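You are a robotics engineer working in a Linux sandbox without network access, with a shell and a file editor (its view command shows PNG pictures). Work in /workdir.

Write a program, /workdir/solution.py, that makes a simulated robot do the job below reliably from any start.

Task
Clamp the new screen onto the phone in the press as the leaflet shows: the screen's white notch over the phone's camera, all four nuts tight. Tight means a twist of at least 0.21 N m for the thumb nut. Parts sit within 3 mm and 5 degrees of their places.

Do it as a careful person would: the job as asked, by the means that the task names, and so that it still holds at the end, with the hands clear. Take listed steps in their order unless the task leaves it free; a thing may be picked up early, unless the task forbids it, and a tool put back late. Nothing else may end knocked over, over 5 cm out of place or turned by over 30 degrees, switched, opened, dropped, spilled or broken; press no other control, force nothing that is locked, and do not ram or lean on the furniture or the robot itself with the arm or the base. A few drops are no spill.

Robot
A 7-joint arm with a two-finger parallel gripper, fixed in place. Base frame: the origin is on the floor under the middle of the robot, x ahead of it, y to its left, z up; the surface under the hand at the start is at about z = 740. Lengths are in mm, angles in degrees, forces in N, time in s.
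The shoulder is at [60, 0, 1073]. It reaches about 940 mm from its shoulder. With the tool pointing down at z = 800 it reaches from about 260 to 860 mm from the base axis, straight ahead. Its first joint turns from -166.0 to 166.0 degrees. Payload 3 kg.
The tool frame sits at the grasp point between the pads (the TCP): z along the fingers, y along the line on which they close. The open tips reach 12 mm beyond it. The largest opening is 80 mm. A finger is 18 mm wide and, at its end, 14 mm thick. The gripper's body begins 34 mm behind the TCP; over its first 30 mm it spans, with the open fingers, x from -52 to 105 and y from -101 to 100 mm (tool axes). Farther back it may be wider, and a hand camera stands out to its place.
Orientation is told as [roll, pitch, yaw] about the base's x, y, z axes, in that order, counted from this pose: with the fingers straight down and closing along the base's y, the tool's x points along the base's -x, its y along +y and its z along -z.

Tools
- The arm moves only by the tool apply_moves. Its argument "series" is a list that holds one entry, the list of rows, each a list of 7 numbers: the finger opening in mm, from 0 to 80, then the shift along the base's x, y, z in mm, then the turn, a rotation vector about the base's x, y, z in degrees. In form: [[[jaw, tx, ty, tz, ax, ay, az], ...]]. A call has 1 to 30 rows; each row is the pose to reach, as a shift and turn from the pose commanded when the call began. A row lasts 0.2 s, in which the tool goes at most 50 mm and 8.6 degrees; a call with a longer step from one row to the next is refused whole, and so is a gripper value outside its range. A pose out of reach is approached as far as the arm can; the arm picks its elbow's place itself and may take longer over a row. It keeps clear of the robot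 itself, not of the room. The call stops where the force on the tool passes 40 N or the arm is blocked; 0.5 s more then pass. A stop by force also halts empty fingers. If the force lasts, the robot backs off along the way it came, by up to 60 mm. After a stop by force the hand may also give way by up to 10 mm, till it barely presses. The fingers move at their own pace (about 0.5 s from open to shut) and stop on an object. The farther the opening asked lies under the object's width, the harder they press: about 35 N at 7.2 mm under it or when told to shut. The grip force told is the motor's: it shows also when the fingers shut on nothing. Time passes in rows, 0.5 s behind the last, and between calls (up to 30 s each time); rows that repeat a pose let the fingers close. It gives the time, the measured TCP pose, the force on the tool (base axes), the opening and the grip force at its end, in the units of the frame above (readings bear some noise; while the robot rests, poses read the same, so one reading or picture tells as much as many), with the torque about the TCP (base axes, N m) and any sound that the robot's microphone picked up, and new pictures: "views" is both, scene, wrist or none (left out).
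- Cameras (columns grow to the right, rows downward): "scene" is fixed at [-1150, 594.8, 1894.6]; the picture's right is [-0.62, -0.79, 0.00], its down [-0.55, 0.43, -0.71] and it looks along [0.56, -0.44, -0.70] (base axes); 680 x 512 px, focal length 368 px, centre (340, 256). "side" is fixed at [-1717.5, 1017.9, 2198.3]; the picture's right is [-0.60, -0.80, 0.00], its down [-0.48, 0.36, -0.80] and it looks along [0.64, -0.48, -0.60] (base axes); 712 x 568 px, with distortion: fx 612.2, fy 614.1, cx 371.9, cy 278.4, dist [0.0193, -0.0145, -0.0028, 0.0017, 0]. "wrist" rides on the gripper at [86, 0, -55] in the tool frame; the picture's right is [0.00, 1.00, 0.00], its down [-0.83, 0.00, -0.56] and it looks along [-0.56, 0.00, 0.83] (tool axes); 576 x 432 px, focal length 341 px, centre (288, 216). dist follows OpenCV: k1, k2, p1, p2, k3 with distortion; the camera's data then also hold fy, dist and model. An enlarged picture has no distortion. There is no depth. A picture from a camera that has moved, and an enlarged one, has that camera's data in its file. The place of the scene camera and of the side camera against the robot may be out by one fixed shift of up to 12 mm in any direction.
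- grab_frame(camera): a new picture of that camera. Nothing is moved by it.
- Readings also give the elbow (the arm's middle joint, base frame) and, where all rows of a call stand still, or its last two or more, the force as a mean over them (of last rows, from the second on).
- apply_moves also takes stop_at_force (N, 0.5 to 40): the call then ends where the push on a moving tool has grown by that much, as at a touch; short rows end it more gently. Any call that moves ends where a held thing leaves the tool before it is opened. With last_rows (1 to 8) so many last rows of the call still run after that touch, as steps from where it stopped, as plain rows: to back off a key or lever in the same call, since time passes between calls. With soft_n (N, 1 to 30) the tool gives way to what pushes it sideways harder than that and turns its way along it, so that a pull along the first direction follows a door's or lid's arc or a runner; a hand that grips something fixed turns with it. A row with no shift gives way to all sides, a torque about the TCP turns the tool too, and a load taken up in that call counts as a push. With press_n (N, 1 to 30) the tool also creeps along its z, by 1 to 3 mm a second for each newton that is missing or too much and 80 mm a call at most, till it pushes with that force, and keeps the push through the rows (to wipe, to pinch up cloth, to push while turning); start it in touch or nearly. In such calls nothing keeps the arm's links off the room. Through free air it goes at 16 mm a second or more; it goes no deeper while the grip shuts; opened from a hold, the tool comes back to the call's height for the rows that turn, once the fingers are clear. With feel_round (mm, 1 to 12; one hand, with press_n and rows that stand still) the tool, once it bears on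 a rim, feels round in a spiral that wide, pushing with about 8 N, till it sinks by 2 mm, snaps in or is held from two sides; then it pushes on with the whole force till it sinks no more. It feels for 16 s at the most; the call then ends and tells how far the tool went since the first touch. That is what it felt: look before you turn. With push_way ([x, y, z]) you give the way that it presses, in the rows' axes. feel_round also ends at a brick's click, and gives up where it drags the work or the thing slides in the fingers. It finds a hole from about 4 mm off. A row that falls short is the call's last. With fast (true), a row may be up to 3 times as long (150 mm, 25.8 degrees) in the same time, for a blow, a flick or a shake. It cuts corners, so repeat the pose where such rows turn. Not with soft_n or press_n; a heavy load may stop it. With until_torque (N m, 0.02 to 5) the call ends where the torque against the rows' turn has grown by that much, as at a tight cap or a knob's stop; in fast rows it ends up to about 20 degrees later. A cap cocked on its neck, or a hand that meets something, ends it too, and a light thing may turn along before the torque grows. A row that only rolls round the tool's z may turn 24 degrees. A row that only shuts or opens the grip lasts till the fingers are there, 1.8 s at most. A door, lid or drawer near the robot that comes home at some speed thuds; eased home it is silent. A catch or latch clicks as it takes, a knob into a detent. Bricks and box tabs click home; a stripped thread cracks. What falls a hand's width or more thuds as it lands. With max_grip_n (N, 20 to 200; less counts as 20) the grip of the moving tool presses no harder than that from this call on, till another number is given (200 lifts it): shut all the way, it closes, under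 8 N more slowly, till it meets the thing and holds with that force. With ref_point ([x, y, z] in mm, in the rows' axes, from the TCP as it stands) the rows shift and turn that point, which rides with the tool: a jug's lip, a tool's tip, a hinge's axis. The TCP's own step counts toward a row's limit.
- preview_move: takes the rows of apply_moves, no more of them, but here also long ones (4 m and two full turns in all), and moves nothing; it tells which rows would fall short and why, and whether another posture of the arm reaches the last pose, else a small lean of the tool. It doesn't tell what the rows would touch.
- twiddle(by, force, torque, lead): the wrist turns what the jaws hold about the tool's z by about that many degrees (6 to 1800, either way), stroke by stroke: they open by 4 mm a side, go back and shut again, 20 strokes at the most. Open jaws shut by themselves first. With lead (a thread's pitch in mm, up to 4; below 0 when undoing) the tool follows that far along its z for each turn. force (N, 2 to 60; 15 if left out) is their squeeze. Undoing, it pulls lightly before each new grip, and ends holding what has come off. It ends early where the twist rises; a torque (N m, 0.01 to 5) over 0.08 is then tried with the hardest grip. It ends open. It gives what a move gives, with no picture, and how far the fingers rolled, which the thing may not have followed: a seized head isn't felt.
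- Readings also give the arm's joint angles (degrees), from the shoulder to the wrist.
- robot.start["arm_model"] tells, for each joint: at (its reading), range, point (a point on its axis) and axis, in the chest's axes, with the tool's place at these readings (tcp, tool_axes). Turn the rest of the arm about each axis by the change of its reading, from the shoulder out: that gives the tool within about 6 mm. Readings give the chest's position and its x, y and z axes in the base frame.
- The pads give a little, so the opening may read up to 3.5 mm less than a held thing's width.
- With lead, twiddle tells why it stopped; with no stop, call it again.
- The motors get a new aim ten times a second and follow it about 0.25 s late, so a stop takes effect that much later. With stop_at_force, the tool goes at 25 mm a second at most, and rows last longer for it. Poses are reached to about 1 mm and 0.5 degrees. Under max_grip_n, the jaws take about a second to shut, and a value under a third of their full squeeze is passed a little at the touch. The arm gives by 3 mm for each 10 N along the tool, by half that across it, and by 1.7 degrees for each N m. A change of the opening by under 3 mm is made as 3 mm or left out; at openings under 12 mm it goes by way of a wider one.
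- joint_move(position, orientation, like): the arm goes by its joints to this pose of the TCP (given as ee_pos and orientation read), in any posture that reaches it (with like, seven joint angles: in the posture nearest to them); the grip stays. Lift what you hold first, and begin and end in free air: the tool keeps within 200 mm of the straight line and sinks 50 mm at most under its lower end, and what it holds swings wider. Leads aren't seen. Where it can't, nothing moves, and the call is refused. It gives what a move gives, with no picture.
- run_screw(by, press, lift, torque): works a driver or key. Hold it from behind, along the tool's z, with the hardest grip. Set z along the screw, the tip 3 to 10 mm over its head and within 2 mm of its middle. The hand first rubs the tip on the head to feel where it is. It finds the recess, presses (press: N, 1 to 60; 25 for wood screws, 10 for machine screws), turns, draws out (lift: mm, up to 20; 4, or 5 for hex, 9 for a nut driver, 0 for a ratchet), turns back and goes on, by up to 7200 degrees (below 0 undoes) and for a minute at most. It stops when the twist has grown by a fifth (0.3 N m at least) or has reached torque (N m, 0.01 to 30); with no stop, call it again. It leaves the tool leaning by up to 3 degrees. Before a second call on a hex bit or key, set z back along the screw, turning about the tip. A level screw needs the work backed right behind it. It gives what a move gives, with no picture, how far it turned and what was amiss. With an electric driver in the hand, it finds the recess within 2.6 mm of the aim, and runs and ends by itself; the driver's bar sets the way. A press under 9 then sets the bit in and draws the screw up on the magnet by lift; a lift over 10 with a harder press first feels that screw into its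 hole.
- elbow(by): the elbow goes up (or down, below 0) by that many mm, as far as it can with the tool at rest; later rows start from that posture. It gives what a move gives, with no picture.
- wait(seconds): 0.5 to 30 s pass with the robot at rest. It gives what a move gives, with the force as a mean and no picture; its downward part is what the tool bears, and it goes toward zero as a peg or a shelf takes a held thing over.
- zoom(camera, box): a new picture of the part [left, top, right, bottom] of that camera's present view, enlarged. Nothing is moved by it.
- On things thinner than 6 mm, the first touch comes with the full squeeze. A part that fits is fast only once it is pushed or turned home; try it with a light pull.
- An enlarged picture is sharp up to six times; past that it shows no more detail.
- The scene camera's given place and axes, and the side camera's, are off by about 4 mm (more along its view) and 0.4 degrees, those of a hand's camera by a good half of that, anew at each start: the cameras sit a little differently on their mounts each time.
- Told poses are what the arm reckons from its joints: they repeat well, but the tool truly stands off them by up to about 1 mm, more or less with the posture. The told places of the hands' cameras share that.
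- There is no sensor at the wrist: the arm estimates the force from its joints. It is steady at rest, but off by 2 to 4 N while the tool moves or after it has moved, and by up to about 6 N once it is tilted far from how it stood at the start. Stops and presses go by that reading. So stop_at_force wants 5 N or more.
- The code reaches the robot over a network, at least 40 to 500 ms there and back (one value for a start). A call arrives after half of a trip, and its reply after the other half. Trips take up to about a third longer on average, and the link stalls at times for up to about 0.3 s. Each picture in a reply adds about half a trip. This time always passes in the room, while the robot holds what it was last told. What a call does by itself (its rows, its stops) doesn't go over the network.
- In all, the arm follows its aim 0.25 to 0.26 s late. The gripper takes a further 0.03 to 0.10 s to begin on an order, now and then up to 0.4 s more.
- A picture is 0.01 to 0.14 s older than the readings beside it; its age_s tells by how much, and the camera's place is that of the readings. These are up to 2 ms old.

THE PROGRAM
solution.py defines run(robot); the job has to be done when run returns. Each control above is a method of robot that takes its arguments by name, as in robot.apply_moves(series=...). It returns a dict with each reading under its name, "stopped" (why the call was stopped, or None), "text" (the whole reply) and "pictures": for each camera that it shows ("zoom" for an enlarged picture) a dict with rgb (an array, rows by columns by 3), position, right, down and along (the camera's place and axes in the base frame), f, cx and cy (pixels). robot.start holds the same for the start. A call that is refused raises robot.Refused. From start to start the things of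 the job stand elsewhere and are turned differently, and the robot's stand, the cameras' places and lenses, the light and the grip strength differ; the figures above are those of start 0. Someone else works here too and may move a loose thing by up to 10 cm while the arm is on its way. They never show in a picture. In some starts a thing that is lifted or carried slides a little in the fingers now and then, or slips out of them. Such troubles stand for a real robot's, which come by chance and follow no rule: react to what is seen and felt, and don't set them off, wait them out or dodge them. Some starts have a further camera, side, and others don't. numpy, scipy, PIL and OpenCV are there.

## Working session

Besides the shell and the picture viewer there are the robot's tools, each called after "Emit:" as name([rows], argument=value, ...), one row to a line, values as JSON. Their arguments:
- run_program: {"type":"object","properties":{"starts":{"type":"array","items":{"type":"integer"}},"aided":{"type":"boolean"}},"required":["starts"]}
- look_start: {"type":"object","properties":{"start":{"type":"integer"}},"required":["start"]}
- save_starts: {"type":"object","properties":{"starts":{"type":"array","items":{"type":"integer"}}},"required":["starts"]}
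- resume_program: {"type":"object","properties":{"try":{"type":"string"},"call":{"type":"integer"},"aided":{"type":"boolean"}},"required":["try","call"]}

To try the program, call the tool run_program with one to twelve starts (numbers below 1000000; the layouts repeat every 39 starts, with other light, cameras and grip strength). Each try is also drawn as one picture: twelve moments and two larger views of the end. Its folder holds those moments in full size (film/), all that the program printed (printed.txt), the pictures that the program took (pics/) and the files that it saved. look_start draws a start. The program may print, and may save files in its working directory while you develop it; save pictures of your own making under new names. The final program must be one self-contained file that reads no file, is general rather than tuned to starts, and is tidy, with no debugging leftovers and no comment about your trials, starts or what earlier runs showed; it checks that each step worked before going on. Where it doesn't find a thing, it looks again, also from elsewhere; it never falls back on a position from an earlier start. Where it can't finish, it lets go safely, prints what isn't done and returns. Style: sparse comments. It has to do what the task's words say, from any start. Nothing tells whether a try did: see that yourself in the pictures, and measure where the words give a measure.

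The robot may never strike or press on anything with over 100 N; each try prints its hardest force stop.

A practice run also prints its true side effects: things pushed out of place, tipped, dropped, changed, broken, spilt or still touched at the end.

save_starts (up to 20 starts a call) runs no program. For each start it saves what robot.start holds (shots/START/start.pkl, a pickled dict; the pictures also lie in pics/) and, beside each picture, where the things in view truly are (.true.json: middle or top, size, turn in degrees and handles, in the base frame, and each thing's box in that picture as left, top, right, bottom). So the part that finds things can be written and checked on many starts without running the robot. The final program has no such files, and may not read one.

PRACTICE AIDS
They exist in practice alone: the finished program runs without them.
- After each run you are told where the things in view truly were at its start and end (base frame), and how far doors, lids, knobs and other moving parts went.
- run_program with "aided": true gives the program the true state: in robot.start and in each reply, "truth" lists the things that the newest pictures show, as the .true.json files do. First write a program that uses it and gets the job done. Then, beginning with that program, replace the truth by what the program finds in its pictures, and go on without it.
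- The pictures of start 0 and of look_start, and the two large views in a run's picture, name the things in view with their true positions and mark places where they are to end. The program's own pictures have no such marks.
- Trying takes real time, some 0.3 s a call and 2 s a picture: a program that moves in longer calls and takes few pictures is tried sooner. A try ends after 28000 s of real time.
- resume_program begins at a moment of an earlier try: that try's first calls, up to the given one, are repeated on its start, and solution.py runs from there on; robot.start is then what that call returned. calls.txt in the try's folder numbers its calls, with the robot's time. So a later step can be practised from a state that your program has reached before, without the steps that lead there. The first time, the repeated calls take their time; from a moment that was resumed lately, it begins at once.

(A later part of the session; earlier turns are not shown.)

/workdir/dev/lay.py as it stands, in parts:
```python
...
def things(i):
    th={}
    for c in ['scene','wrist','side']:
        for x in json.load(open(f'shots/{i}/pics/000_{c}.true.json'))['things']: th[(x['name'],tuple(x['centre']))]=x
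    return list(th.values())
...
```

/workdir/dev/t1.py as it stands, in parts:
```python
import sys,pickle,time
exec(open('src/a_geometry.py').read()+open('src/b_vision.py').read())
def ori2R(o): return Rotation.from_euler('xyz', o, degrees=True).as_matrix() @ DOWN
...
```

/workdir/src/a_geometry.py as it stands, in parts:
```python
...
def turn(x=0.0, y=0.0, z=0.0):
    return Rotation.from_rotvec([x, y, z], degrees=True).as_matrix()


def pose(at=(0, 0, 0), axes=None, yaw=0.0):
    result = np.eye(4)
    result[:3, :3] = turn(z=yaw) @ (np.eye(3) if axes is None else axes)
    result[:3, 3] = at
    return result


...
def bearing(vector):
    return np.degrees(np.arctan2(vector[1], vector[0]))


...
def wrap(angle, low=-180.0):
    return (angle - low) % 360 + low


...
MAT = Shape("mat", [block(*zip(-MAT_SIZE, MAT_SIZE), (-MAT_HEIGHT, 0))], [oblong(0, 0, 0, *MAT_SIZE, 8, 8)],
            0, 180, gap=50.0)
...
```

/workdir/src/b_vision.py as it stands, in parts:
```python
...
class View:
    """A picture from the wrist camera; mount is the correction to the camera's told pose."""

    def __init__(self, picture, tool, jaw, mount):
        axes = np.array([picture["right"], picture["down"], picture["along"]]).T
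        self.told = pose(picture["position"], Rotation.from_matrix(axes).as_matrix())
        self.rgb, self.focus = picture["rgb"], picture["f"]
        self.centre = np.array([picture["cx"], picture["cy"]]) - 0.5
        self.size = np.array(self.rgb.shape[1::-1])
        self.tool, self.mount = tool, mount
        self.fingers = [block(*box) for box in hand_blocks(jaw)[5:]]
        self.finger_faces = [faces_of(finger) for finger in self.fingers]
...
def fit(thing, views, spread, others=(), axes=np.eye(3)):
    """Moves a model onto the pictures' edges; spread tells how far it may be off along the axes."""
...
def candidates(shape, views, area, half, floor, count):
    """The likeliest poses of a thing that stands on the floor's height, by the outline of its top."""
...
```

View /workdir/runs/007_start24/film.png

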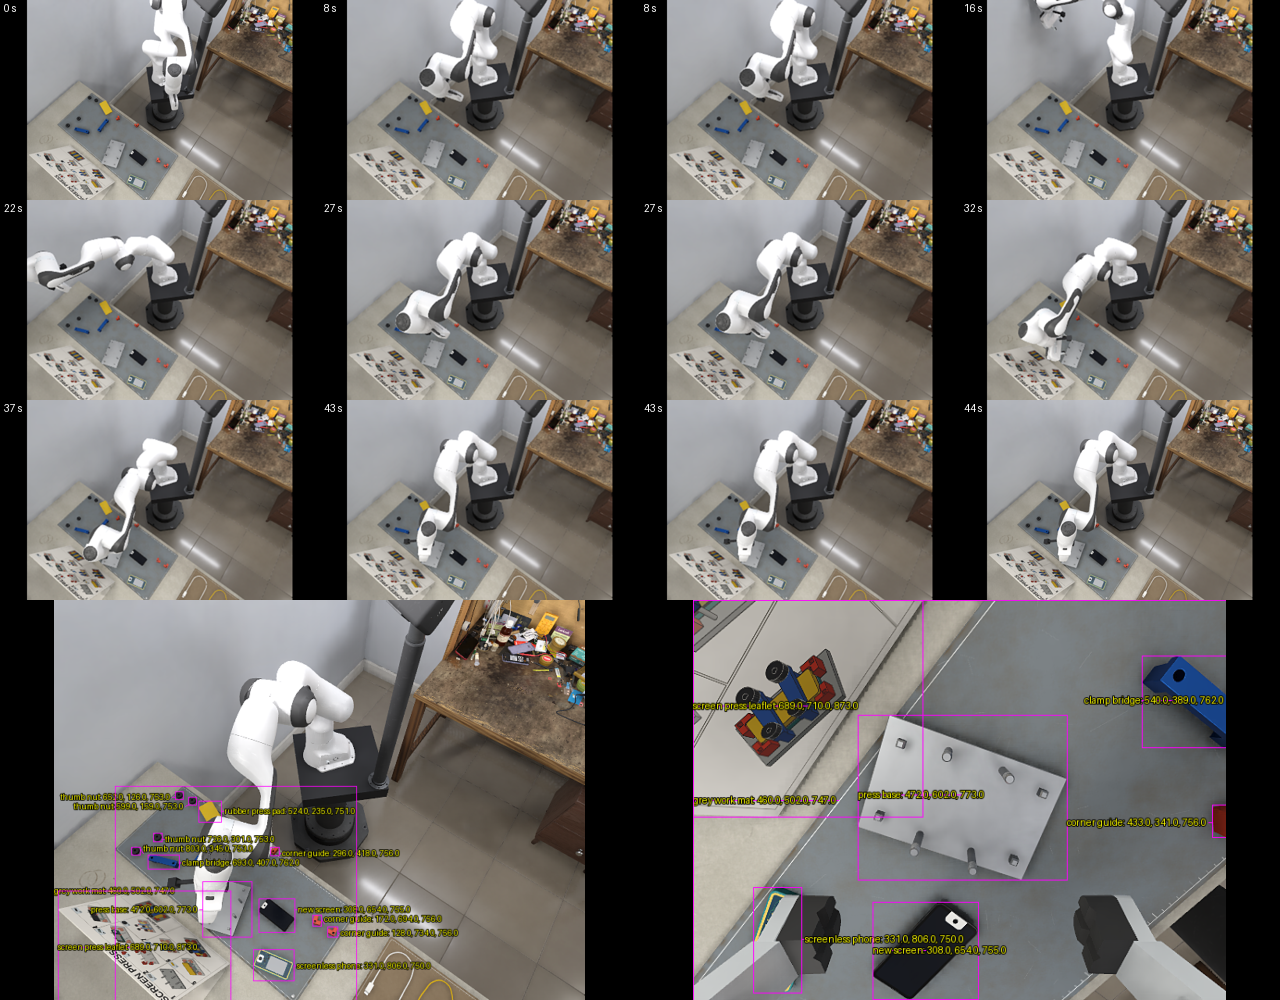

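```bash
cd /workdir; python3 - <<'E'
s=open('src/b_vision.py').read()
s=s.replace('''    """A picture from the wrist camera; mount is the correction to the camera's told pose."""

    def __init__(self, picture, tool, jaw, mount):''','''    """A picture, with the hand as it stood then; mount is the correction to the camera's told pose."""

    def __init__(self, picture, tool, jaw, mount=np.eye(4)):''')
open('src/b_vision.py','w').write(s)
E
cat > dev/t2.py <<'E'
from t1 import *
from lay import things
np.set_printoptions(precision=2,suppress=True)
for i in range(29):
    s=pickle.load(open(f'shots/{i}/start.pkl','rb'))
    tool=pose(s['ee_pos'],ori2R(s['orientation']))
    sc=[t for t in things(i) if t['name']=='new screen'][0]; m=np.array(sc['centre'])+turn(z=sc['yaw'])@[215,0,0]
    r=f'{i}'
    for cams in (['scene'],['scene','wrist']):
        V=[View(s['pictures'][c],tool,80) for c in cams]
        t=time.time()
        c=candidates(MAT,V,pose((*tool[:2,3],0)),(480,480),746,4)
        f=[fit(x,V[:1],(8,8,.5,.02,.02,1)) for x in c]
        r+=f" | {np.array([x.match for x in c])} {np.array([x.match for x in f])} err {(c[0].pose[:2,3]-m[:2]).round()} {wrap(2*(bearing(c[0].pose[:3,0])-sc['yaw']))/2:.1f} {time.time()-t:.1f}s"
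    print(r)
E
python3 dev/t2.py
```

```text
0 | [0.64 0.52 0.48 0.47] [0.92 0.73 0.82 0.64] err [23. 15.] 0.5 0.7s | [0.67 0.54 0.51 0.5 ] [0.87 0.73 0.73 0.6 ] err [13. 10.] -0.5 0.7s
1 | [0.78 0.65 0.59 0.57] [1.   0.83 0.98 0.77] err [-19. -13.] -0.5 0.7s | [0.8  0.63 0.57 0.57] [1.   0.83 0.78 0.75] err [-19.  -8.] 0.5 0.7s
2 | [0.67 0.53 0.52 0.51] [0.93 0.76 0.93 0.76] err [-4. -8.] 0.5 0.7s | [0.74 0.6  0.59 0.56] [0.93 0.75 0.74 0.75] err [ 1. -3.] -0.5 0.7s
3 | [0.82 0.56 0.54 0.54] [1.   0.76 0.67 0.68] err [-7.  5.] 0.0 0.7s | [0.75 0.51 0.49 0.49] [1.   1.   0.67 0.7 ] err [-7.  5.] 0.0 0.7s
4 | [0.72 0.6  0.54 0.53] [0.95 0.74 0.75 0.71] err [-0. 20.] 0.5 0.8s | [0.71 0.57 0.53 0.5 ] [0.96 0.74 0.71 0.71] err [-5. 15.] -0.5 0.7s
5 | [0.73 0.63 0.56 0.54] [0.9  0.75 0.61 0.72] err [-23.  -3.] 0.5 0.7s | [0.69 0.55 0.53 0.53] [0.9  0.75 0.64 0.52] err [-13.   2.] 0.5 0.7s
6 | [0.7  0.54 0.53 0.5 ] [0.96 0.52 0.67 0.42] err [ 4. -8.] -0.5 0.7s | [0.78 0.54 0.53 0.52] [0.96 0.52 0.67 0.64] err [ 9. -3.] -0.5 0.7s
7 | [0.71 0.55 0.52 0.49] [0.97 0.75 0.67 0.61] err [ 19. -10.] 0.5 0.7s | [0.82 0.54 0.54 0.52] [0.97 0.75 0.67 0.74] err [ 4. -0.] -0.5 0.7s
8 | [0.65 0.53 0.5  0.48] [0.58 0.73 0.59 0.57] err [12. -0.] 0.5 0.7s | [0.7  0.54 0.53 0.51] [0.85 0.53 0.59 0.73] err [12. -0.] -0.5 0.7s
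9 | [0.72 0.55 0.49 0.48] [0.94 0.75 0.66 0.66] err [-18.   3.] -0.5 0.7s | [0.64 0.52 0.47 0.45] [0.94 0.75 0.7  0.64] err [-13.   3.] 0.5 0.7s
10 | [0.8  0.63 0.6  0.57] [0.96 0.78 0.73 0.71] err [-23.   5.] 0.5 0.7s | [0.74 0.64 0.58 0.57] [0.96 0.78 0.68 0.62] err [-23.   5.] 0.5 0.7s
11 | [0.81 0.55 0.54 0.54] [0.96 0.73 0.69 0.73] err [ -6. -11.] -0.5 0.8s | [0.77 0.53 0.5  0.5 ] [0.95 0.73 0.73 0.59] err [ -6. -11.] 0.5 0.7s
12 | [0.66 0.56 0.5  0.49] [0.94 0.76 0.76 0.71] err [-18.  -1.] 0.5 0.7s | [0.65 0.53 0.5  0.49] [0.94 0.76 0.74 0.76] err [-13.   4.] -0.5 0.7s
13 | [0.71 0.57 0.5  0.48] [0.97 0.79 0.68 0.62] err [ 8. -3.] -0.5 0.7s | [0.72 0.57 0.51 0.48] [0.96 0.79 0.68 0.62] err [ 3. -3.] -0.5 0.8s
14 | [0.7  0.55 0.52 0.51] [0.99 0.75 0.7  0.69] err [ 1. 11.] 0.5 0.7s | [0.76 0.57 0.55 0.53] [0.99 0.75 0.72 0.69] err [-4.  6.] -0.5 0.7s
15 | [0.63 0.61 0.55 0.53] [0.83 0.77 0.61 0.58] err [ 0. -2.] 0.0 0.7s | [0.62 0.6  0.54 0.53] [0.83 0.77 0.61 0.58] err [ 0. -2.] -0.9 0.8s
16 | [0.78 0.56 0.55 0.55] [0.98 0.7  0.98 0.68] err [-9. -9.] -0.5 0.7s | [0.77 0.63 0.56 0.56] [0.98 0.69 0.7  0.68] err [-9. -9.] -0.5 0.8s
17 | [0.74 0.62 0.6  0.56] [0.91 0.78 0.9  0.99] err [4. 5.] 0.0 0.7s | [0.8  0.63 0.61 0.57] [0.98 0.78 0.88 0.99] err [ 4. 10.] 0.0 0.7s
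18 | [0.83 0.6  0.58 0.57] [1.   0.81 0.69 0.72] err [-0. -3.] 0.5 0.7s | [0.82 0.6  0.57 0.57] [1.   0.81 0.72 0.69] err [ 5. -8.] 0.5 0.7s
19 | [0.79 0.53 0.51 0.49] [0.96 0.97 0.65 0.67] err [ 8. 17.] 0.0 0.7s | [0.78 0.55 0.54 0.53] [0.97 0.65 0.7  0.66] err [ 8. 12.] -0.9 0.7s
20 | [0.71 0.6  0.54 0.52] [1.   0.73 0.75 0.56] err [1. 3.] 0.5 0.7s | [0.76 0.59 0.54 0.5 ] [1.   0.75 0.74 0.58] err [-4.  3.] -0.5 0.7s
21 | [0.62 0.49 0.48 0.46] [0.86 0.76 0.7  0.66] err [  9. -10.] 0.5 0.7s | [0.76 0.53 0.49 0.48] [0.85 0.76 0.68 0.61] err [  9. -10.] -0.5 0.7s
22 | [0.7  0.52 0.52 0.51] [0.97 0.73 0.73 0.61] err [ 4. 24.] 0.5 0.7s | [0.6  0.49 0.48 0.47] [0.98 0.59 0.73 0.61] err [ 9. 14.] -0.5 0.7s
23 | [0.76 0.53 0.52 0.52] [0.94 0.59 0.69 0.6 ] err [-10.   4.] -0.5 0.7s | [0.72 0.53 0.53 0.52] [0.94 0.68 0.68 0.75] err [-10.   4.] -0.5 0.6s
24 | [0.71 0.49 0.47 0.46] [0.97 0.76 0.69 0.76] err [-0. 10.] 0.5 0.7s | [0.71 0.49 0.48 0.46] [0.97 0.76 0.69 0.76] err [-0. 10.] 0.5 0.6s
25 | [0.66 0.53 0.51 0.51] [0.91 0.77 0.61 0.62] err [-10. -19.] -0.5 0.6s | [0.58 0.54 0.5  0.49] [0.91 0.76 0.71 0.71] err [  0. -14.] 0.5 0.6s
26 | [0.72 0.59 0.54 0.53] [0.97 0.77 0.71 0.73] err [3. 9.] 0.0 0.7s | [0.72 0.61 0.57 0.56] [0.97 0.77 0.71 0.97] err [3. 9.] 0.0 0.6s
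27 | [0.68 0.64 0.54 0.54] [0.86 0.86 0.67 0.61] err [ 10. -29.] 0.0 0.6s | [0.71 0.57 0.56 0.54] [0.86 0.86 0.84 0.61] err [ 10. -14.] -0.9 0.6s
28 | [0.68 0.52 0.51 0.5 ] [0.93 0.71 0.69 0.61] err [ 14. -17.] -0.5 0.7s | [0.73 0.53 0.51 0.51] [0.88 0.69 0.6  0.71] err [  9. -12.] -0.5 0.6s
```

```bash
cd /workdir; ls; wc -l src/*; cat src/a_geometry.py
```

```text
dev
pics
runs
shots
solution.py
src
start0
tmp
  255 src/a_geometry.py
  242 src/b_vision.py
  105 src/c_arm.py
  602 total
"""Builds the screen press as its leaflet shows: guides, phone, screen, pad, bridges, nuts.

Parts are found by fitting edge models to pictures from the wrist camera. Lengths are in mm,
angles in degrees, and poses are 4 x 4 matrices in the base frame.
"""
from collections import namedtuple
from itertools import product

import cv2
import numpy as np
from scipy import fft, ndimage
from scipy.spatial import ConvexHull, cKDTree
from scipy.spatial.transform import Rotation

BENCH_Z = 740.0
SHOULDER = np.array([60.0, 0.0, 1073.0])
DOWN = np.diag([-1.0, 1.0, -1.0])
QUADRANTS = ((1, 1), (-1, -1), (-1, 1), (1, -1))


class Stuck(Exception):
    """The job cannot go on."""


# Poses

def turn(x=0.0, y=0.0, z=0.0):
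    return Rotation.from_rotvec([x, y, z], degrees=True).as_matrix()


def pose(at=(0, 0, 0), axes=None, yaw=0.0):
    result = np.eye(4)
    result[:3, :3] = turn(z=yaw) @ (np.eye(3) if axes is None else axes)
    result[:3, 3] = at
    return result


def inverse(frame):
    return pose(-frame[:3, 3] @ frame[:3, :3], frame[:3, :3].T)


def apply(frame, points):
    return np.asarray(points, float) @ frame[:3, :3].T + frame[:3, 3]


def shifted(frame, shift):
    return pose(frame[:3, 3] + shift, frame[:3, :3])


def raised(frame, height):
    return shifted(frame, (0, 0, height))


def nudged(frame, change, axes, pivot):
    """Shifts a pose and turns it about a pivot; the change is told along the given axes."""
    spin = turn(*(axes @ change[3:]))
    return pose(spin @ (frame[:3, 3] - pivot) + pivot + axes @ change[:3], spin @ frame[:3, :3])


def rotvec(axes):
    return Rotation.from_matrix(axes).as_rotvec(degrees=True)


def apart(a, b):
    """Distance and angle between two poses."""
    return np.linalg.norm(a[:3, 3] - b[:3, 3]), np.linalg.norm(rotvec(a[:3, :3].T @ b[:3, :3]))


def bearing(vector):
    return np.degrees(np.arctan2(vector[1], vector[0]))


def tilt(frame):
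    return np.degrees(np.arccos(np.clip(frame[2, 2], -1, 1)))


def wrap(angle, low=-180.0):
    return (angle - low) % 360 + low


# Models of the parts

def line(a, b, gap):
    """Samples of a straight edge, as rows of point and direction."""
    a, b = np.array(a, float), np.array(b, float)
    length = np.linalg.norm(b - a)
    count = max(1, round(length / gap) - 1)
    share = np.arange(1, count + 1)[:, None] / (count + 1)
    return np.c_[a + share * (b - a), np.tile((b - a) / length, (count, 1))]


def chain(corners, z, gap):
    return np.vstack([line((*a, z), (*b, z), gap) for a, b in zip(corners, corners[1:])])


def oblong(x, y, z, half_x, half_y, gap, corner=0.0):
    sides = [line((x + corner - half_x, y + s * half_y, z), (x - corner + half_x, y + s * half_y, z), gap)
             for s in (1, -1)]
    ends = [line((x + s * half_x, y + corner - half_y, z), (x + s * half_x, y - corner + half_y, z), gap)
            for s in (1, -1)]
    return np.vstack(sides + ends)


def circle(x, y, z, radius, count):
    angle = np.arange(count) * 2 * np.pi / count
    cos, sin, zero = np.cos(angle), np.sin(angle), np.zeros(count)
    return np.c_[x + radius * cos, y + radius * sin, z + zero, -sin, cos, zero]


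def uprights(corners, low, high, gap):
    return np.vstack([line((*corner, low), (*corner, high), gap) for corner in corners])


def block(xs, ys, zs):
    return np.array(list(product(xs, ys, zs)), float)


def drum(x, y, radius, zs):
    return np.vstack([circle(x, y, z, radius, 24)[:, :3] for z in zs])


def slab(half_x, half_y, height, corner):
    return np.vstack([drum(i * (half_x - corner), j * (half_y - corner), corner, (0, height))
                      for i, j in QUADRANTS])


def faces_of(solid):
    """Planes of a convex solid, as rows of outward normal and offset."""
    return np.unique(ConvexHull(solid).equations.round(4), axis=0)


def skin_of(solid, gap):
    """Points spread over the surface of a convex solid."""
    points = []
    for a, b, c in solid[ConvexHull(solid).simplices]:
        count = int(max(map(np.linalg.norm, (b - a, c - a, c - b))) / gap) + 1
        i, j = np.triu_indices(count + 1)
        points.append(a + (np.outer(i, b - a) + np.outer(count - j, c - a)) / count)
    points = np.vstack(points)
    return points[np.unique((points / gap).round(), axis=0, return_index=True)[1]]


class Shape:
    """A kind of thing, standing on z = 0: its convex solids and the edges that show in pictures."""

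    def __init__(self, name, solids, edges, outline_z, period=360, colour=None, foot=0.0, gap=2.0):
        self.name, self.solids, self.edges = name, solids, np.vstack(edges)
        self.outline_z, self.period, self.colour, self.foot = outline_z, period, colour, foot
        self.faces = [faces_of(solid) for solid in solids]
        self.skin = np.vstack([skin_of(solid, gap) for solid in solids])
        corners = np.vstack(solids)
        self.corners = block(*zip(corners.min(0), corners.max(0)))
        self.middle = self.corners.mean(0)
        self.height = corners[:, 2].max()
        self.radius = np.linalg.norm((corners - self.middle)[:, :2], axis=1).max()


def is_red(r, g, b):
    return (r > 1.5 * g) & (r > 1.5 * b)


def is_blue(r, g, b):
    return (b > 1.9 * r) & (b > 1.25 * g)


def is_yellow(r, g, b):
    return (r > 1.7 * b) & (g > 1.6 * b) & (r < 1.5 * g)


def guide_shape():
    arm = np.vstack([block((-13, 0), (0, 13), (0, 16.5)), block((-13, 0), (2.2, 13), (20,))])
    half = np.vstack([
        chain([(13, 13), (-13, 13), (-13, 2.2), (0, 2.2)], 20, 1.5),
        chain([(13, 13), (-13, 13), (-13, 0), (0, 0)], 0, 2.5),
        chain([(10.25, 10.25), (2.75, 10.25), (2.75, 2.75)], 20, 1.0),
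        chain([(-13, 0), (0, 0)], 16.5, 2.5),
        uprights([(-13, 13)], 0, 20, 2.0), uprights([(-13, 0)], 0, 16.5, 2.0)])
    return Shape("corner guide", [block((0, 13), (0, 13), (0, 20)), arm, arm[:, [1, 0, 2]]],
                 [half, half[:, [1, 0, 2, 4, 3, 5]], uprights([(13, 13)], 0, 20, 2.0)], 20, colour=is_red)


def bridge_shape():
    legs = [block((s * 34, s * 50), (-8, 8), (0, 22)) for s in (1, -1)]
    edges = [oblong(0, 0, 31.9, 51.8, 10.8, 3), oblong(0, 0, 22.1, 51.9, 10.9, 5)]
    for s, leg in zip((1, -1), legs):
        edges += [circle(s * 42, 0, 32, 4.7, 20), oblong(s * 42, 0, 0, 8, 8, 4), uprights(leg[::2, :2], 0, 22, 4)]
    return Shape("clamp bridge", [block((-52, 52), (-11, 11), (22, 32))] + legs, edges, 32, 180, is_blue)


def base_shape():
    solids, edges = [block((-85, 85), (-55, 55), (0, PLATE))], [oblong(0, 0, 11.8, 84.6, 54.7, 4)]
    for i, j in QUADRANTS:
        x, y = PEG * (i, j)
        solids.append(np.vstack([block((x - 3.5, x + 3.5), (y - 3.5, y + 3.5), (PLATE, PEG_TOP - 2)),
                                 block((x - 2.1, x + 2.1), (y - 2.1, y + 2.1), (PEG_TOP,))]))
        edges.append(oblong(x, y, PEG_TOP, 2.13, 2.13, 1.0))
        x, y = STUD * (i, j)
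        solids.append(np.vstack([drum(x, y, 4, (PLATE, STUD_TOP - 1.5)), drum(x, y, 3, (STUD_TOP,))]))
        edges.append(circle(x, y, STUD_TOP, 2.96, 20))
    return Shape("press base", solids, edges, PLATE, 180)


def leaflet_shape():
    lean = pose((0, 0, -2), turn(x=61))
    edges = np.vstack([oblong(0, 150, 0, 210, 150, 12), oblong(0, 137, 0, 202, 129, 12)])
    return Shape("leaflet", [apply(lean, block((-210, 210), (0, 300), (-3, 0)))],
                 [np.c_[apply(lean, edges[:, :3]), edges[:, 3:] @ lean[:3, :3].T]], 0, gap=12.0)


PLATE, PEG_TOP, STUD_TOP = 12.0, 23.0, 54.0
PEG, STUD = np.array([67.1, 35.1]), np.array([26.0, 42.0])
MAT_SIZE, MAT_HEIGHT = np.array([429.0, 174.5]), 6.0

GUIDE, BRIDGE, BASE, LEAFLET = guide_shape(), bridge_shape(), base_shape(), leaflet_shape()
PHONE = Shape("phone", [slab(60, 28, 9, 7)], [
    oblong(0, 0, 9, 58.05, 26.05, 4, 6), oblong(0, 0, 9, 55.5, 23.45, 4, 4),
    oblong(-11.5, 0, 9, 30.2, 19.85, 3, 2), oblong(45.9, 0, 9, 8.8, 11.45, 1.5, 4),
    circle(45.8, 0, 9, 5.75, 20)], 9)
SCREEN = Shape("screen", [slab(59, 27, 2, 6)], [
    oblong(0, 0, 1.8, 59, 27, 3, 6), circle(52.2, 0, 2, 2.7, 16), chain([(45.9, -7), (45.9, 7)], 2, 0.8),
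    chain([(50, 11), (58, 11)], 2, 0.8), chain([(50, -11), (58, -11)], 2, 0.8)], 2, foot=8.0)
PAD = Shape("press pad", [slab(60, 28, 10, 6)],
            [oblong(0, 0, 9.6, 59.8, 27.8, 3, 6), oblong(0, 0, 0.5, 59.8, 27.8, 6, 6)], 10, 180, is_yellow)
NUT = Shape("thumb nut", [drum(0, 0, 14, (0, 15))],
            [circle(0, 0, 15, 14, 48), circle(0, 0, 15, 4.3, 32), circle(0, 0, 0, 14, 32)], 15, 0)
MAT = Shape("mat", [block(*zip(-MAT_SIZE, MAT_SIZE), (-MAT_HEIGHT, 0))], [oblong(0, 0, 0, *MAT_SIZE, 8, 8)],
            0, 180, gap=50.0)


class Thing:
    def __init__(self, shape, frame, match=1.0):
        self.shape, self.pose, self.match = shape, frame, match

    @property
    def middle(self):
        return apply(self.pose, self.shape.middle)

    @property
    def corners(self):
        return apply(self.pose, self.shape.corners)

    @property
    def skin(self):
        return apply(self.pose, self.shape.skin)


def hand_blocks(jaw):
    """Boxes round the fingers, the hand, its camera and the wrist, in the tool frame."""
    boxes = [((-22, 22), (-102, 102), (-70, -34)), ((-32, 32), (-102, 102), (-115, -70)),
             ((-53, -30), (-17, 17), (-83, -45)), ((75, 109), (-14, 14), (-83, -48)),
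             ((-55, 55), (-90, 90), (-230, -115))]
    for side in (1, -1):
        for half, near, far, zs in ((9, 0, 14.5, (-6, 12)), (10.5, 5, 21, (-16, -6)), (10.5, 5, 26, (-34, -16))):
            boxes.append(((-half, half), sorted((side * (jaw / 2 + near), side * (jaw / 2 + far))), zs))
    return np.array(boxes, float)
```

```bash
cd /workdir; cat src/b_vision.py
```

```text
# Pictures

class View:
    """A picture, with the hand as it stood then; mount is the correction to the camera's told pose."""

    def __init__(self, picture, tool, jaw, mount=np.eye(4)):
        axes = np.array([picture["right"], picture["down"], picture["along"]]).T
        self.told = pose(picture["position"], Rotation.from_matrix(axes).as_matrix())
        self.rgb, self.focus = picture["rgb"], picture["f"]
        self.centre = np.array([picture["cx"], picture["cy"]]) - 0.5
        self.size = np.array(self.rgb.shape[1::-1])
        self.tool, self.mount = tool, mount
        self.fingers = [block(*box) for box in hand_blocks(jaw)[5:]]
        self.finger_faces = [faces_of(finger) for finger in self.fingers]
        self.tones = {}

    @property
    def camera(self):
        return self.told @ self.mount

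    def project(self, points):
        local = apply(inverse(self.camera), points)
        depth = np.maximum(local[..., 2], 1e-3)
        return local[..., :2] / depth[..., None] * self.focus + self.centre, depth

    def holds(self, pixels, margin):
        return ((pixels > margin) & (pixels < self.size - 1 - margin)).all(-1)

    def tone(self, blur):
        """The picture on a log scale, so that edges count alike in light and shade."""
        level = max(0, round(2 * np.log2(blur / 0.7)))
        if level not in self.tones:
            tone = 150 * np.log(self.rgb.astype(np.float32) + 40)
            self.tones[level] = cv2.GaussianBlur(tone, (0, 0), 0.7 * 2 ** (level / 2))
        return self.tones[level]

    def free_of_fingers(self):
        mask = np.ones(self.rgb.shape[:2], np.uint8)
        for finger in self.fingers:
            pixels = self.project(apply(self.tool, finger))[0].clip(-9999, 9999)
            cv2.fillConvexPoly(mask, cv2.convexHull(pixels.astype(np.int32)), 0)
        return cv2.erode(mask, np.ones((21, 21), np.uint8), borderValue=0)

    def sees(self, thing, others=()):
        """Tells which of a thing's edge samples are in the picture and hidden by nothing."""
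        points, eye = apply(thing.pose, thing.shape.edges[:, :3]), self.camera[:3, 3]
        seen = self.holds(self.project(points)[0], 4)
        covers = [(thing.pose, thing.shape.faces, -0.45), (self.tool, self.finger_faces, 1.5)]
        covers += [(other.pose, other.shape.faces, 0.5) for other in others if other is not thing]
        for frame, solids, margin in covers:
            back = inverse(frame)
            start, end = apply(back, points), apply(back, eye)
            for faces in solids:
                seen &= ~pierces(start, end, faces, margin)
        return seen


def pierces(start, end, faces, margin):
    """Tells which lines from the start points to the end point pass through a convex solid."""
    here = start @ faces[:, :3].T + faces[:, 3] - margin
    slope = (end - start) @ faces[:, :3].T + 1e-9
    share = -here / slope
    return np.where(slope < 0, share, 0).max(1).clip(0) < np.where(slope > 0, share, 1).min(1)


def sample(image, pixels):
    pixels = pixels.astype(np.float32)
    return cv2.remap(image, pixels[..., 0], pixels[..., 1], cv2.INTER_LINEAR, borderMode=cv2.BORDER_REPLICATE)


class Trace:
    """How strongly the picture changes across each visible edge sample, within reach of it."""

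    def __init__(self, view, thing, others, reach):
        edges = thing.shape.edges[view.sees(thing, others)]
        self.view, self.points = view, apply(thing.pose, edges[:, :3])
        if len(edges) == 0:
            return
        pixels, depth = view.project(self.points)
        along = view.project(self.points + 0.01 * edges[:, 3:] @ thing.pose[:3, :3].T)[0] - pixels
        along /= np.linalg.norm(along, axis=1)[:, None] + 1e-12
        across = along[:, ::-1] * (1, -1)
        self.pixel = np.median(depth) / view.focus
        stride = max(0.5, reach / self.pixel / 14)
        self.step, self.half = stride * self.pixel, 14
        scan = pixels[:, None] + across[:, None] * (np.arange(-15, 16) * stride)[:, None]
        side = along[:, None] * 2.5 * stride
        left, middle, right = (sample(view.tone(stride), scan + k * side) for k in (-1, 0, 1))
        mean = (left + middle + right) / 3
        change = np.linalg.norm(mean[:, 2:] - mean[:, :-2], axis=2)
        self.change = np.maximum(change - 0.3 * np.linalg.norm(right - left, axis=2)[:, 1:-1], 0)
        self.change *= view.holds(scan[:, 1:-1], 1)
        self.strength = self.change ** 2 / (self.change ** 2 + (2.5 + 2 * np.percentile(change, 30)) ** 2)
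        # How far a sample moves across its edge, as the picture shows it, when it is shifted by 1 mm.
        inward = -(across * (pixels - view.centre)).sum(1) / view.focus
        self.gain = np.c_[across, inward] @ view.camera[:3, :3].T * (np.median(depth) / depth)[:, None]

    def slopes(self, axes, pivot):
        return np.c_[self.gain @ axes, np.radians(np.cross(self.points - pivot, self.gain)) @ axes]

    def score(self, offsets, blur):
        ridge = ndimage.gaussian_filter1d(self.strength, blur, axis=1, mode="constant")
        ridge -= ndimage.gaussian_filter1d(self.strength, 2 * blur + 3, axis=1, mode="nearest") / 2
        index = np.rint(offsets / self.step + self.half).astype(int).clip(0, 2 * self.half)
        return ridge[np.arange(len(ridge)), index].sum(-1)

    def nearest(self, width):
        """The offset of the likeliest edge at each sample, and how far it can be trusted."""
        a, b, c = self.change[:, :-2], self.change[:, 1:-1], self.change[:, 2:]
        offsets = np.arange(1 - self.half, self.half) + (a - c) / np.minimum(2 * (a - 2 * b + c), -1e-6)
        offsets *= self.step
        strength = self.strength[:, 1:-1] * ((b > a) & (b >= c))
        best = np.arange(len(b)), np.argmax(strength * b ** 0.3 / (1 + (offsets / width) ** 2), 1)
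        return offsets[best], strength[best] * (strength[best] > 0.4)


def traces(views, thing, others, reach):
    found = (Trace(view, thing, others, reach) for view in views)
    return [trace for trace in found if len(trace.points) >= 10]


def fit(thing, views, spread, others=(), axes=np.eye(3)):
    """Moves a model onto the pictures' edges; spread tells how far it may be off along the axes."""
    spread, pivot = np.array(spread, float), thing.middle
    random = np.random.default_rng(0)
    change, scale = np.zeros(6), 1.0
    reach = 2.2 * np.hypot(spread[:3].max(), np.radians(spread[3:].max()) * thing.shape.radius)
    moved = Thing(thing.shape, thing.pose, 0.0)
    others = [other for other in others if other is not thing]
    while reach * scale > 1.5:
        found = traces(views, moved, others, reach * scale)
        if not found:
            return moved
        slopes = [trace.slopes(axes, moved.middle) for trace in found]
        count = sum(map(len, slopes))
        tries = random.normal(size=(1500, 6)) * spread * scale
        for blur in (1.6, 1.1, 0.8, 0.6):
            score = sum(trace.score(tries @ slope.T, blur) for trace, slope in zip(found, slopes)) / count
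            score -= 0.002 * (((change + tries) / spread) ** 2).sum(1)
            best = tries[np.argsort(-score)[:30]]
            tries = np.repeat(best, 20, 0) + random.normal(size=(600, 6)) * spread * scale * blur / 6
            tries[0] = best[0]
        change += best[0]
        moved.pose = nudged(thing.pose, change, axes, pivot)
        scale /= 2.5
    for width in (2.0, 1.2, 1.0, 1.0):
        found = traces(views, moved, others, 1.5)
        if not found:
            return moved
        normal, pull, hits = np.diag(spread ** -2.0), -change / spread ** 2, []
        for trace in found:
            near = max(0.2, 0.7 * trace.pixel)
            offsets, trust = trace.nearest(width * near)
            slope = trace.slopes(axes, moved.middle)
            weight = trust / (1 + (offsets / (width * near)) ** 2) ** 2 / near ** 2
            normal += slope.T * weight @ slope
            pull += slope.T * weight @ offsets
            hits.append((trust > 0) & (np.abs(offsets) < 2 * near))
        change += np.linalg.solve(normal, pull)
        moved.pose = nudged(thing.pose, change, axes, pivot)
    hits = np.concatenate(hits)
    moved.match = hits.sum() / max(len(hits), 0.25 * len(thing.shape.edges))
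    return moved


def calibrate(base, views):
    """Corrects the camera's mount, which the views share, and the base's pose together."""
    spread = np.array([9, 9, 9, 0.02, 0.02, 9, 2, 2, 2, 0.25, 0.25, 0.25])
    start, pivot, change = base.pose, base.middle, np.zeros(12)
    sights = []
    for view in views:
        seen = fit(base, [view], (3, 3, 2, 0.3, 0.3, 1))
        if seen.match > 0.5:
            trace = Trace(view, seen, (), 1.5)
            offsets, trust = trace.nearest(0.3)
            sights.append((view, trace, apply(inverse(seen.pose), trace.points), view.camera,
                           offsets, trust / (1 + (offsets / 0.2) ** 2) ** 2))
    if len(sights) < 4:
        return False
    for _ in range(5):
        normal, pull = np.diag(spread ** -2.0), -change / spread ** 2
        for view, trace, points, camera, offsets, trust in sights:
            now = apply(camera @ inverse(view.camera) @ base.pose, points)
            miss = offsets + (trace.gain * (trace.points - now)).sum(1)
            slope = np.c_[trace.slopes(np.eye(3), base.middle), -trace.slopes(camera[:3, :3], camera[:3, 3])]
            normal += slope.T * trust @ slope
            pull += slope.T * trust @ miss
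        change += np.linalg.solve(normal, pull)
        base.pose = nudged(start, change[:6], np.eye(3), pivot)
        views[0].mount[:] = pose(change[6:9], turn(*change[9:]))
    return True


def plan_view(views, area, half, z, cell):
    """Edge directions (as doubled angles) and colours on a level patch round the area's pose."""
    xs, ys = (np.arange(-h, h, cell) for h in half)
    points = apply(area, np.stack(np.broadcast_arrays(xs, ys[:, None], 0.0), -1))
    points[..., 2] = z
    edges, colours, total = 0, 0, 1e-3
    for view in views:
        pixels, depth = view.project(points)
        usable = sample(view.free_of_fingers(), pixels) * view.holds(pixels, 2) * (depth > 30)
        if not usable.any():
            continue
        usable = cv2.erode(usable.astype(np.uint8), np.ones((3, 3), np.uint8))
        weight = usable * (np.abs(view.camera[2, 3] - z) / np.linalg.norm(points - view.camera[:3, 3], axis=2)) ** 6
        tone = sample(view.tone(0.5 * cell * view.focus / np.median(depth[usable > 0]) + 0.1), pixels)
        slope = cv2.Sobel(tone, -1, 1, 0) + 1j * cv2.Sobel(tone, -1, 0, 1)
        square = (slope ** 2).sum(2)
        edges = edges + weight * square / (np.abs(square) + 40.0 ** 2)
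        colours = colours + weight[..., None] * sample(view.rgb, pixels)
        total = total + weight
    return points, edges / total + np.zeros(points.shape[:2]), colours / np.atleast_3d(total) + np.zeros(points.shape)


def candidates(shape, views, area, half, floor, count):
    """The likeliest poses of a thing that stands on the floor's height, by the outline of its top."""
    cell = float(np.clip(shape.radius / 30, 1.0, 5.0))
    z = floor + shape.foot
    points, edges, colours = plan_view(views, area, np.add(half, shape.radius), z + shape.outline_z, cell)
    outline = shape.edges[np.abs(shape.edges[:, 2] - shape.outline_z) < 0.6]
    spectrum = fft.fft2(edges.astype(np.complex64))
    best, yaws = np.full(edges.shape, -1.0), np.zeros(edges.shape)
    for yaw in np.arange(0, shape.period or 1, np.degrees(1.5 * cell / shape.radius)):
        spin = np.exp(1j * np.radians(yaw))
        places = (outline[:, 0] + 1j * outline[:, 1]) * spin / cell
        stencil = np.zeros(edges.shape, np.complex64)
        np.add.at(stencil, (np.rint(places.imag).astype(int), np.rint(places.real).astype(int)),
                  -((outline[:, 3] + 1j * outline[:, 4]) * spin) ** 2 / len(outline))
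        score = fft.ifft2(spectrum * fft.fft2(stencil).conj()).real
        yaws[score > best] = yaw
        best = np.maximum(best, score)
    if shape.colour:
        coloured = shape.colour(*colours.transpose(2, 0, 1)).astype(np.float32)
        best *= cv2.blur(coloured, (int(20 / cell),) * 2) > 0.3
    border = int(shape.radius / cell)
    best[:border] = best[-border:] = best[:, :border] = best[:, -border:] = 0
    peaks = np.argwhere((best == ndimage.maximum_filter(best, int(min(shape.radius, 20) / cell) | 1)) & (best > 0.15))
    peaks = sorted(map(tuple, peaks), key=lambda peak: -best[peak])[:count]
    return [Thing(shape, pose((*points[peak][:2], z), area[:3, :3], yaws[peak]), best[peak]) for peak in peaks]
```

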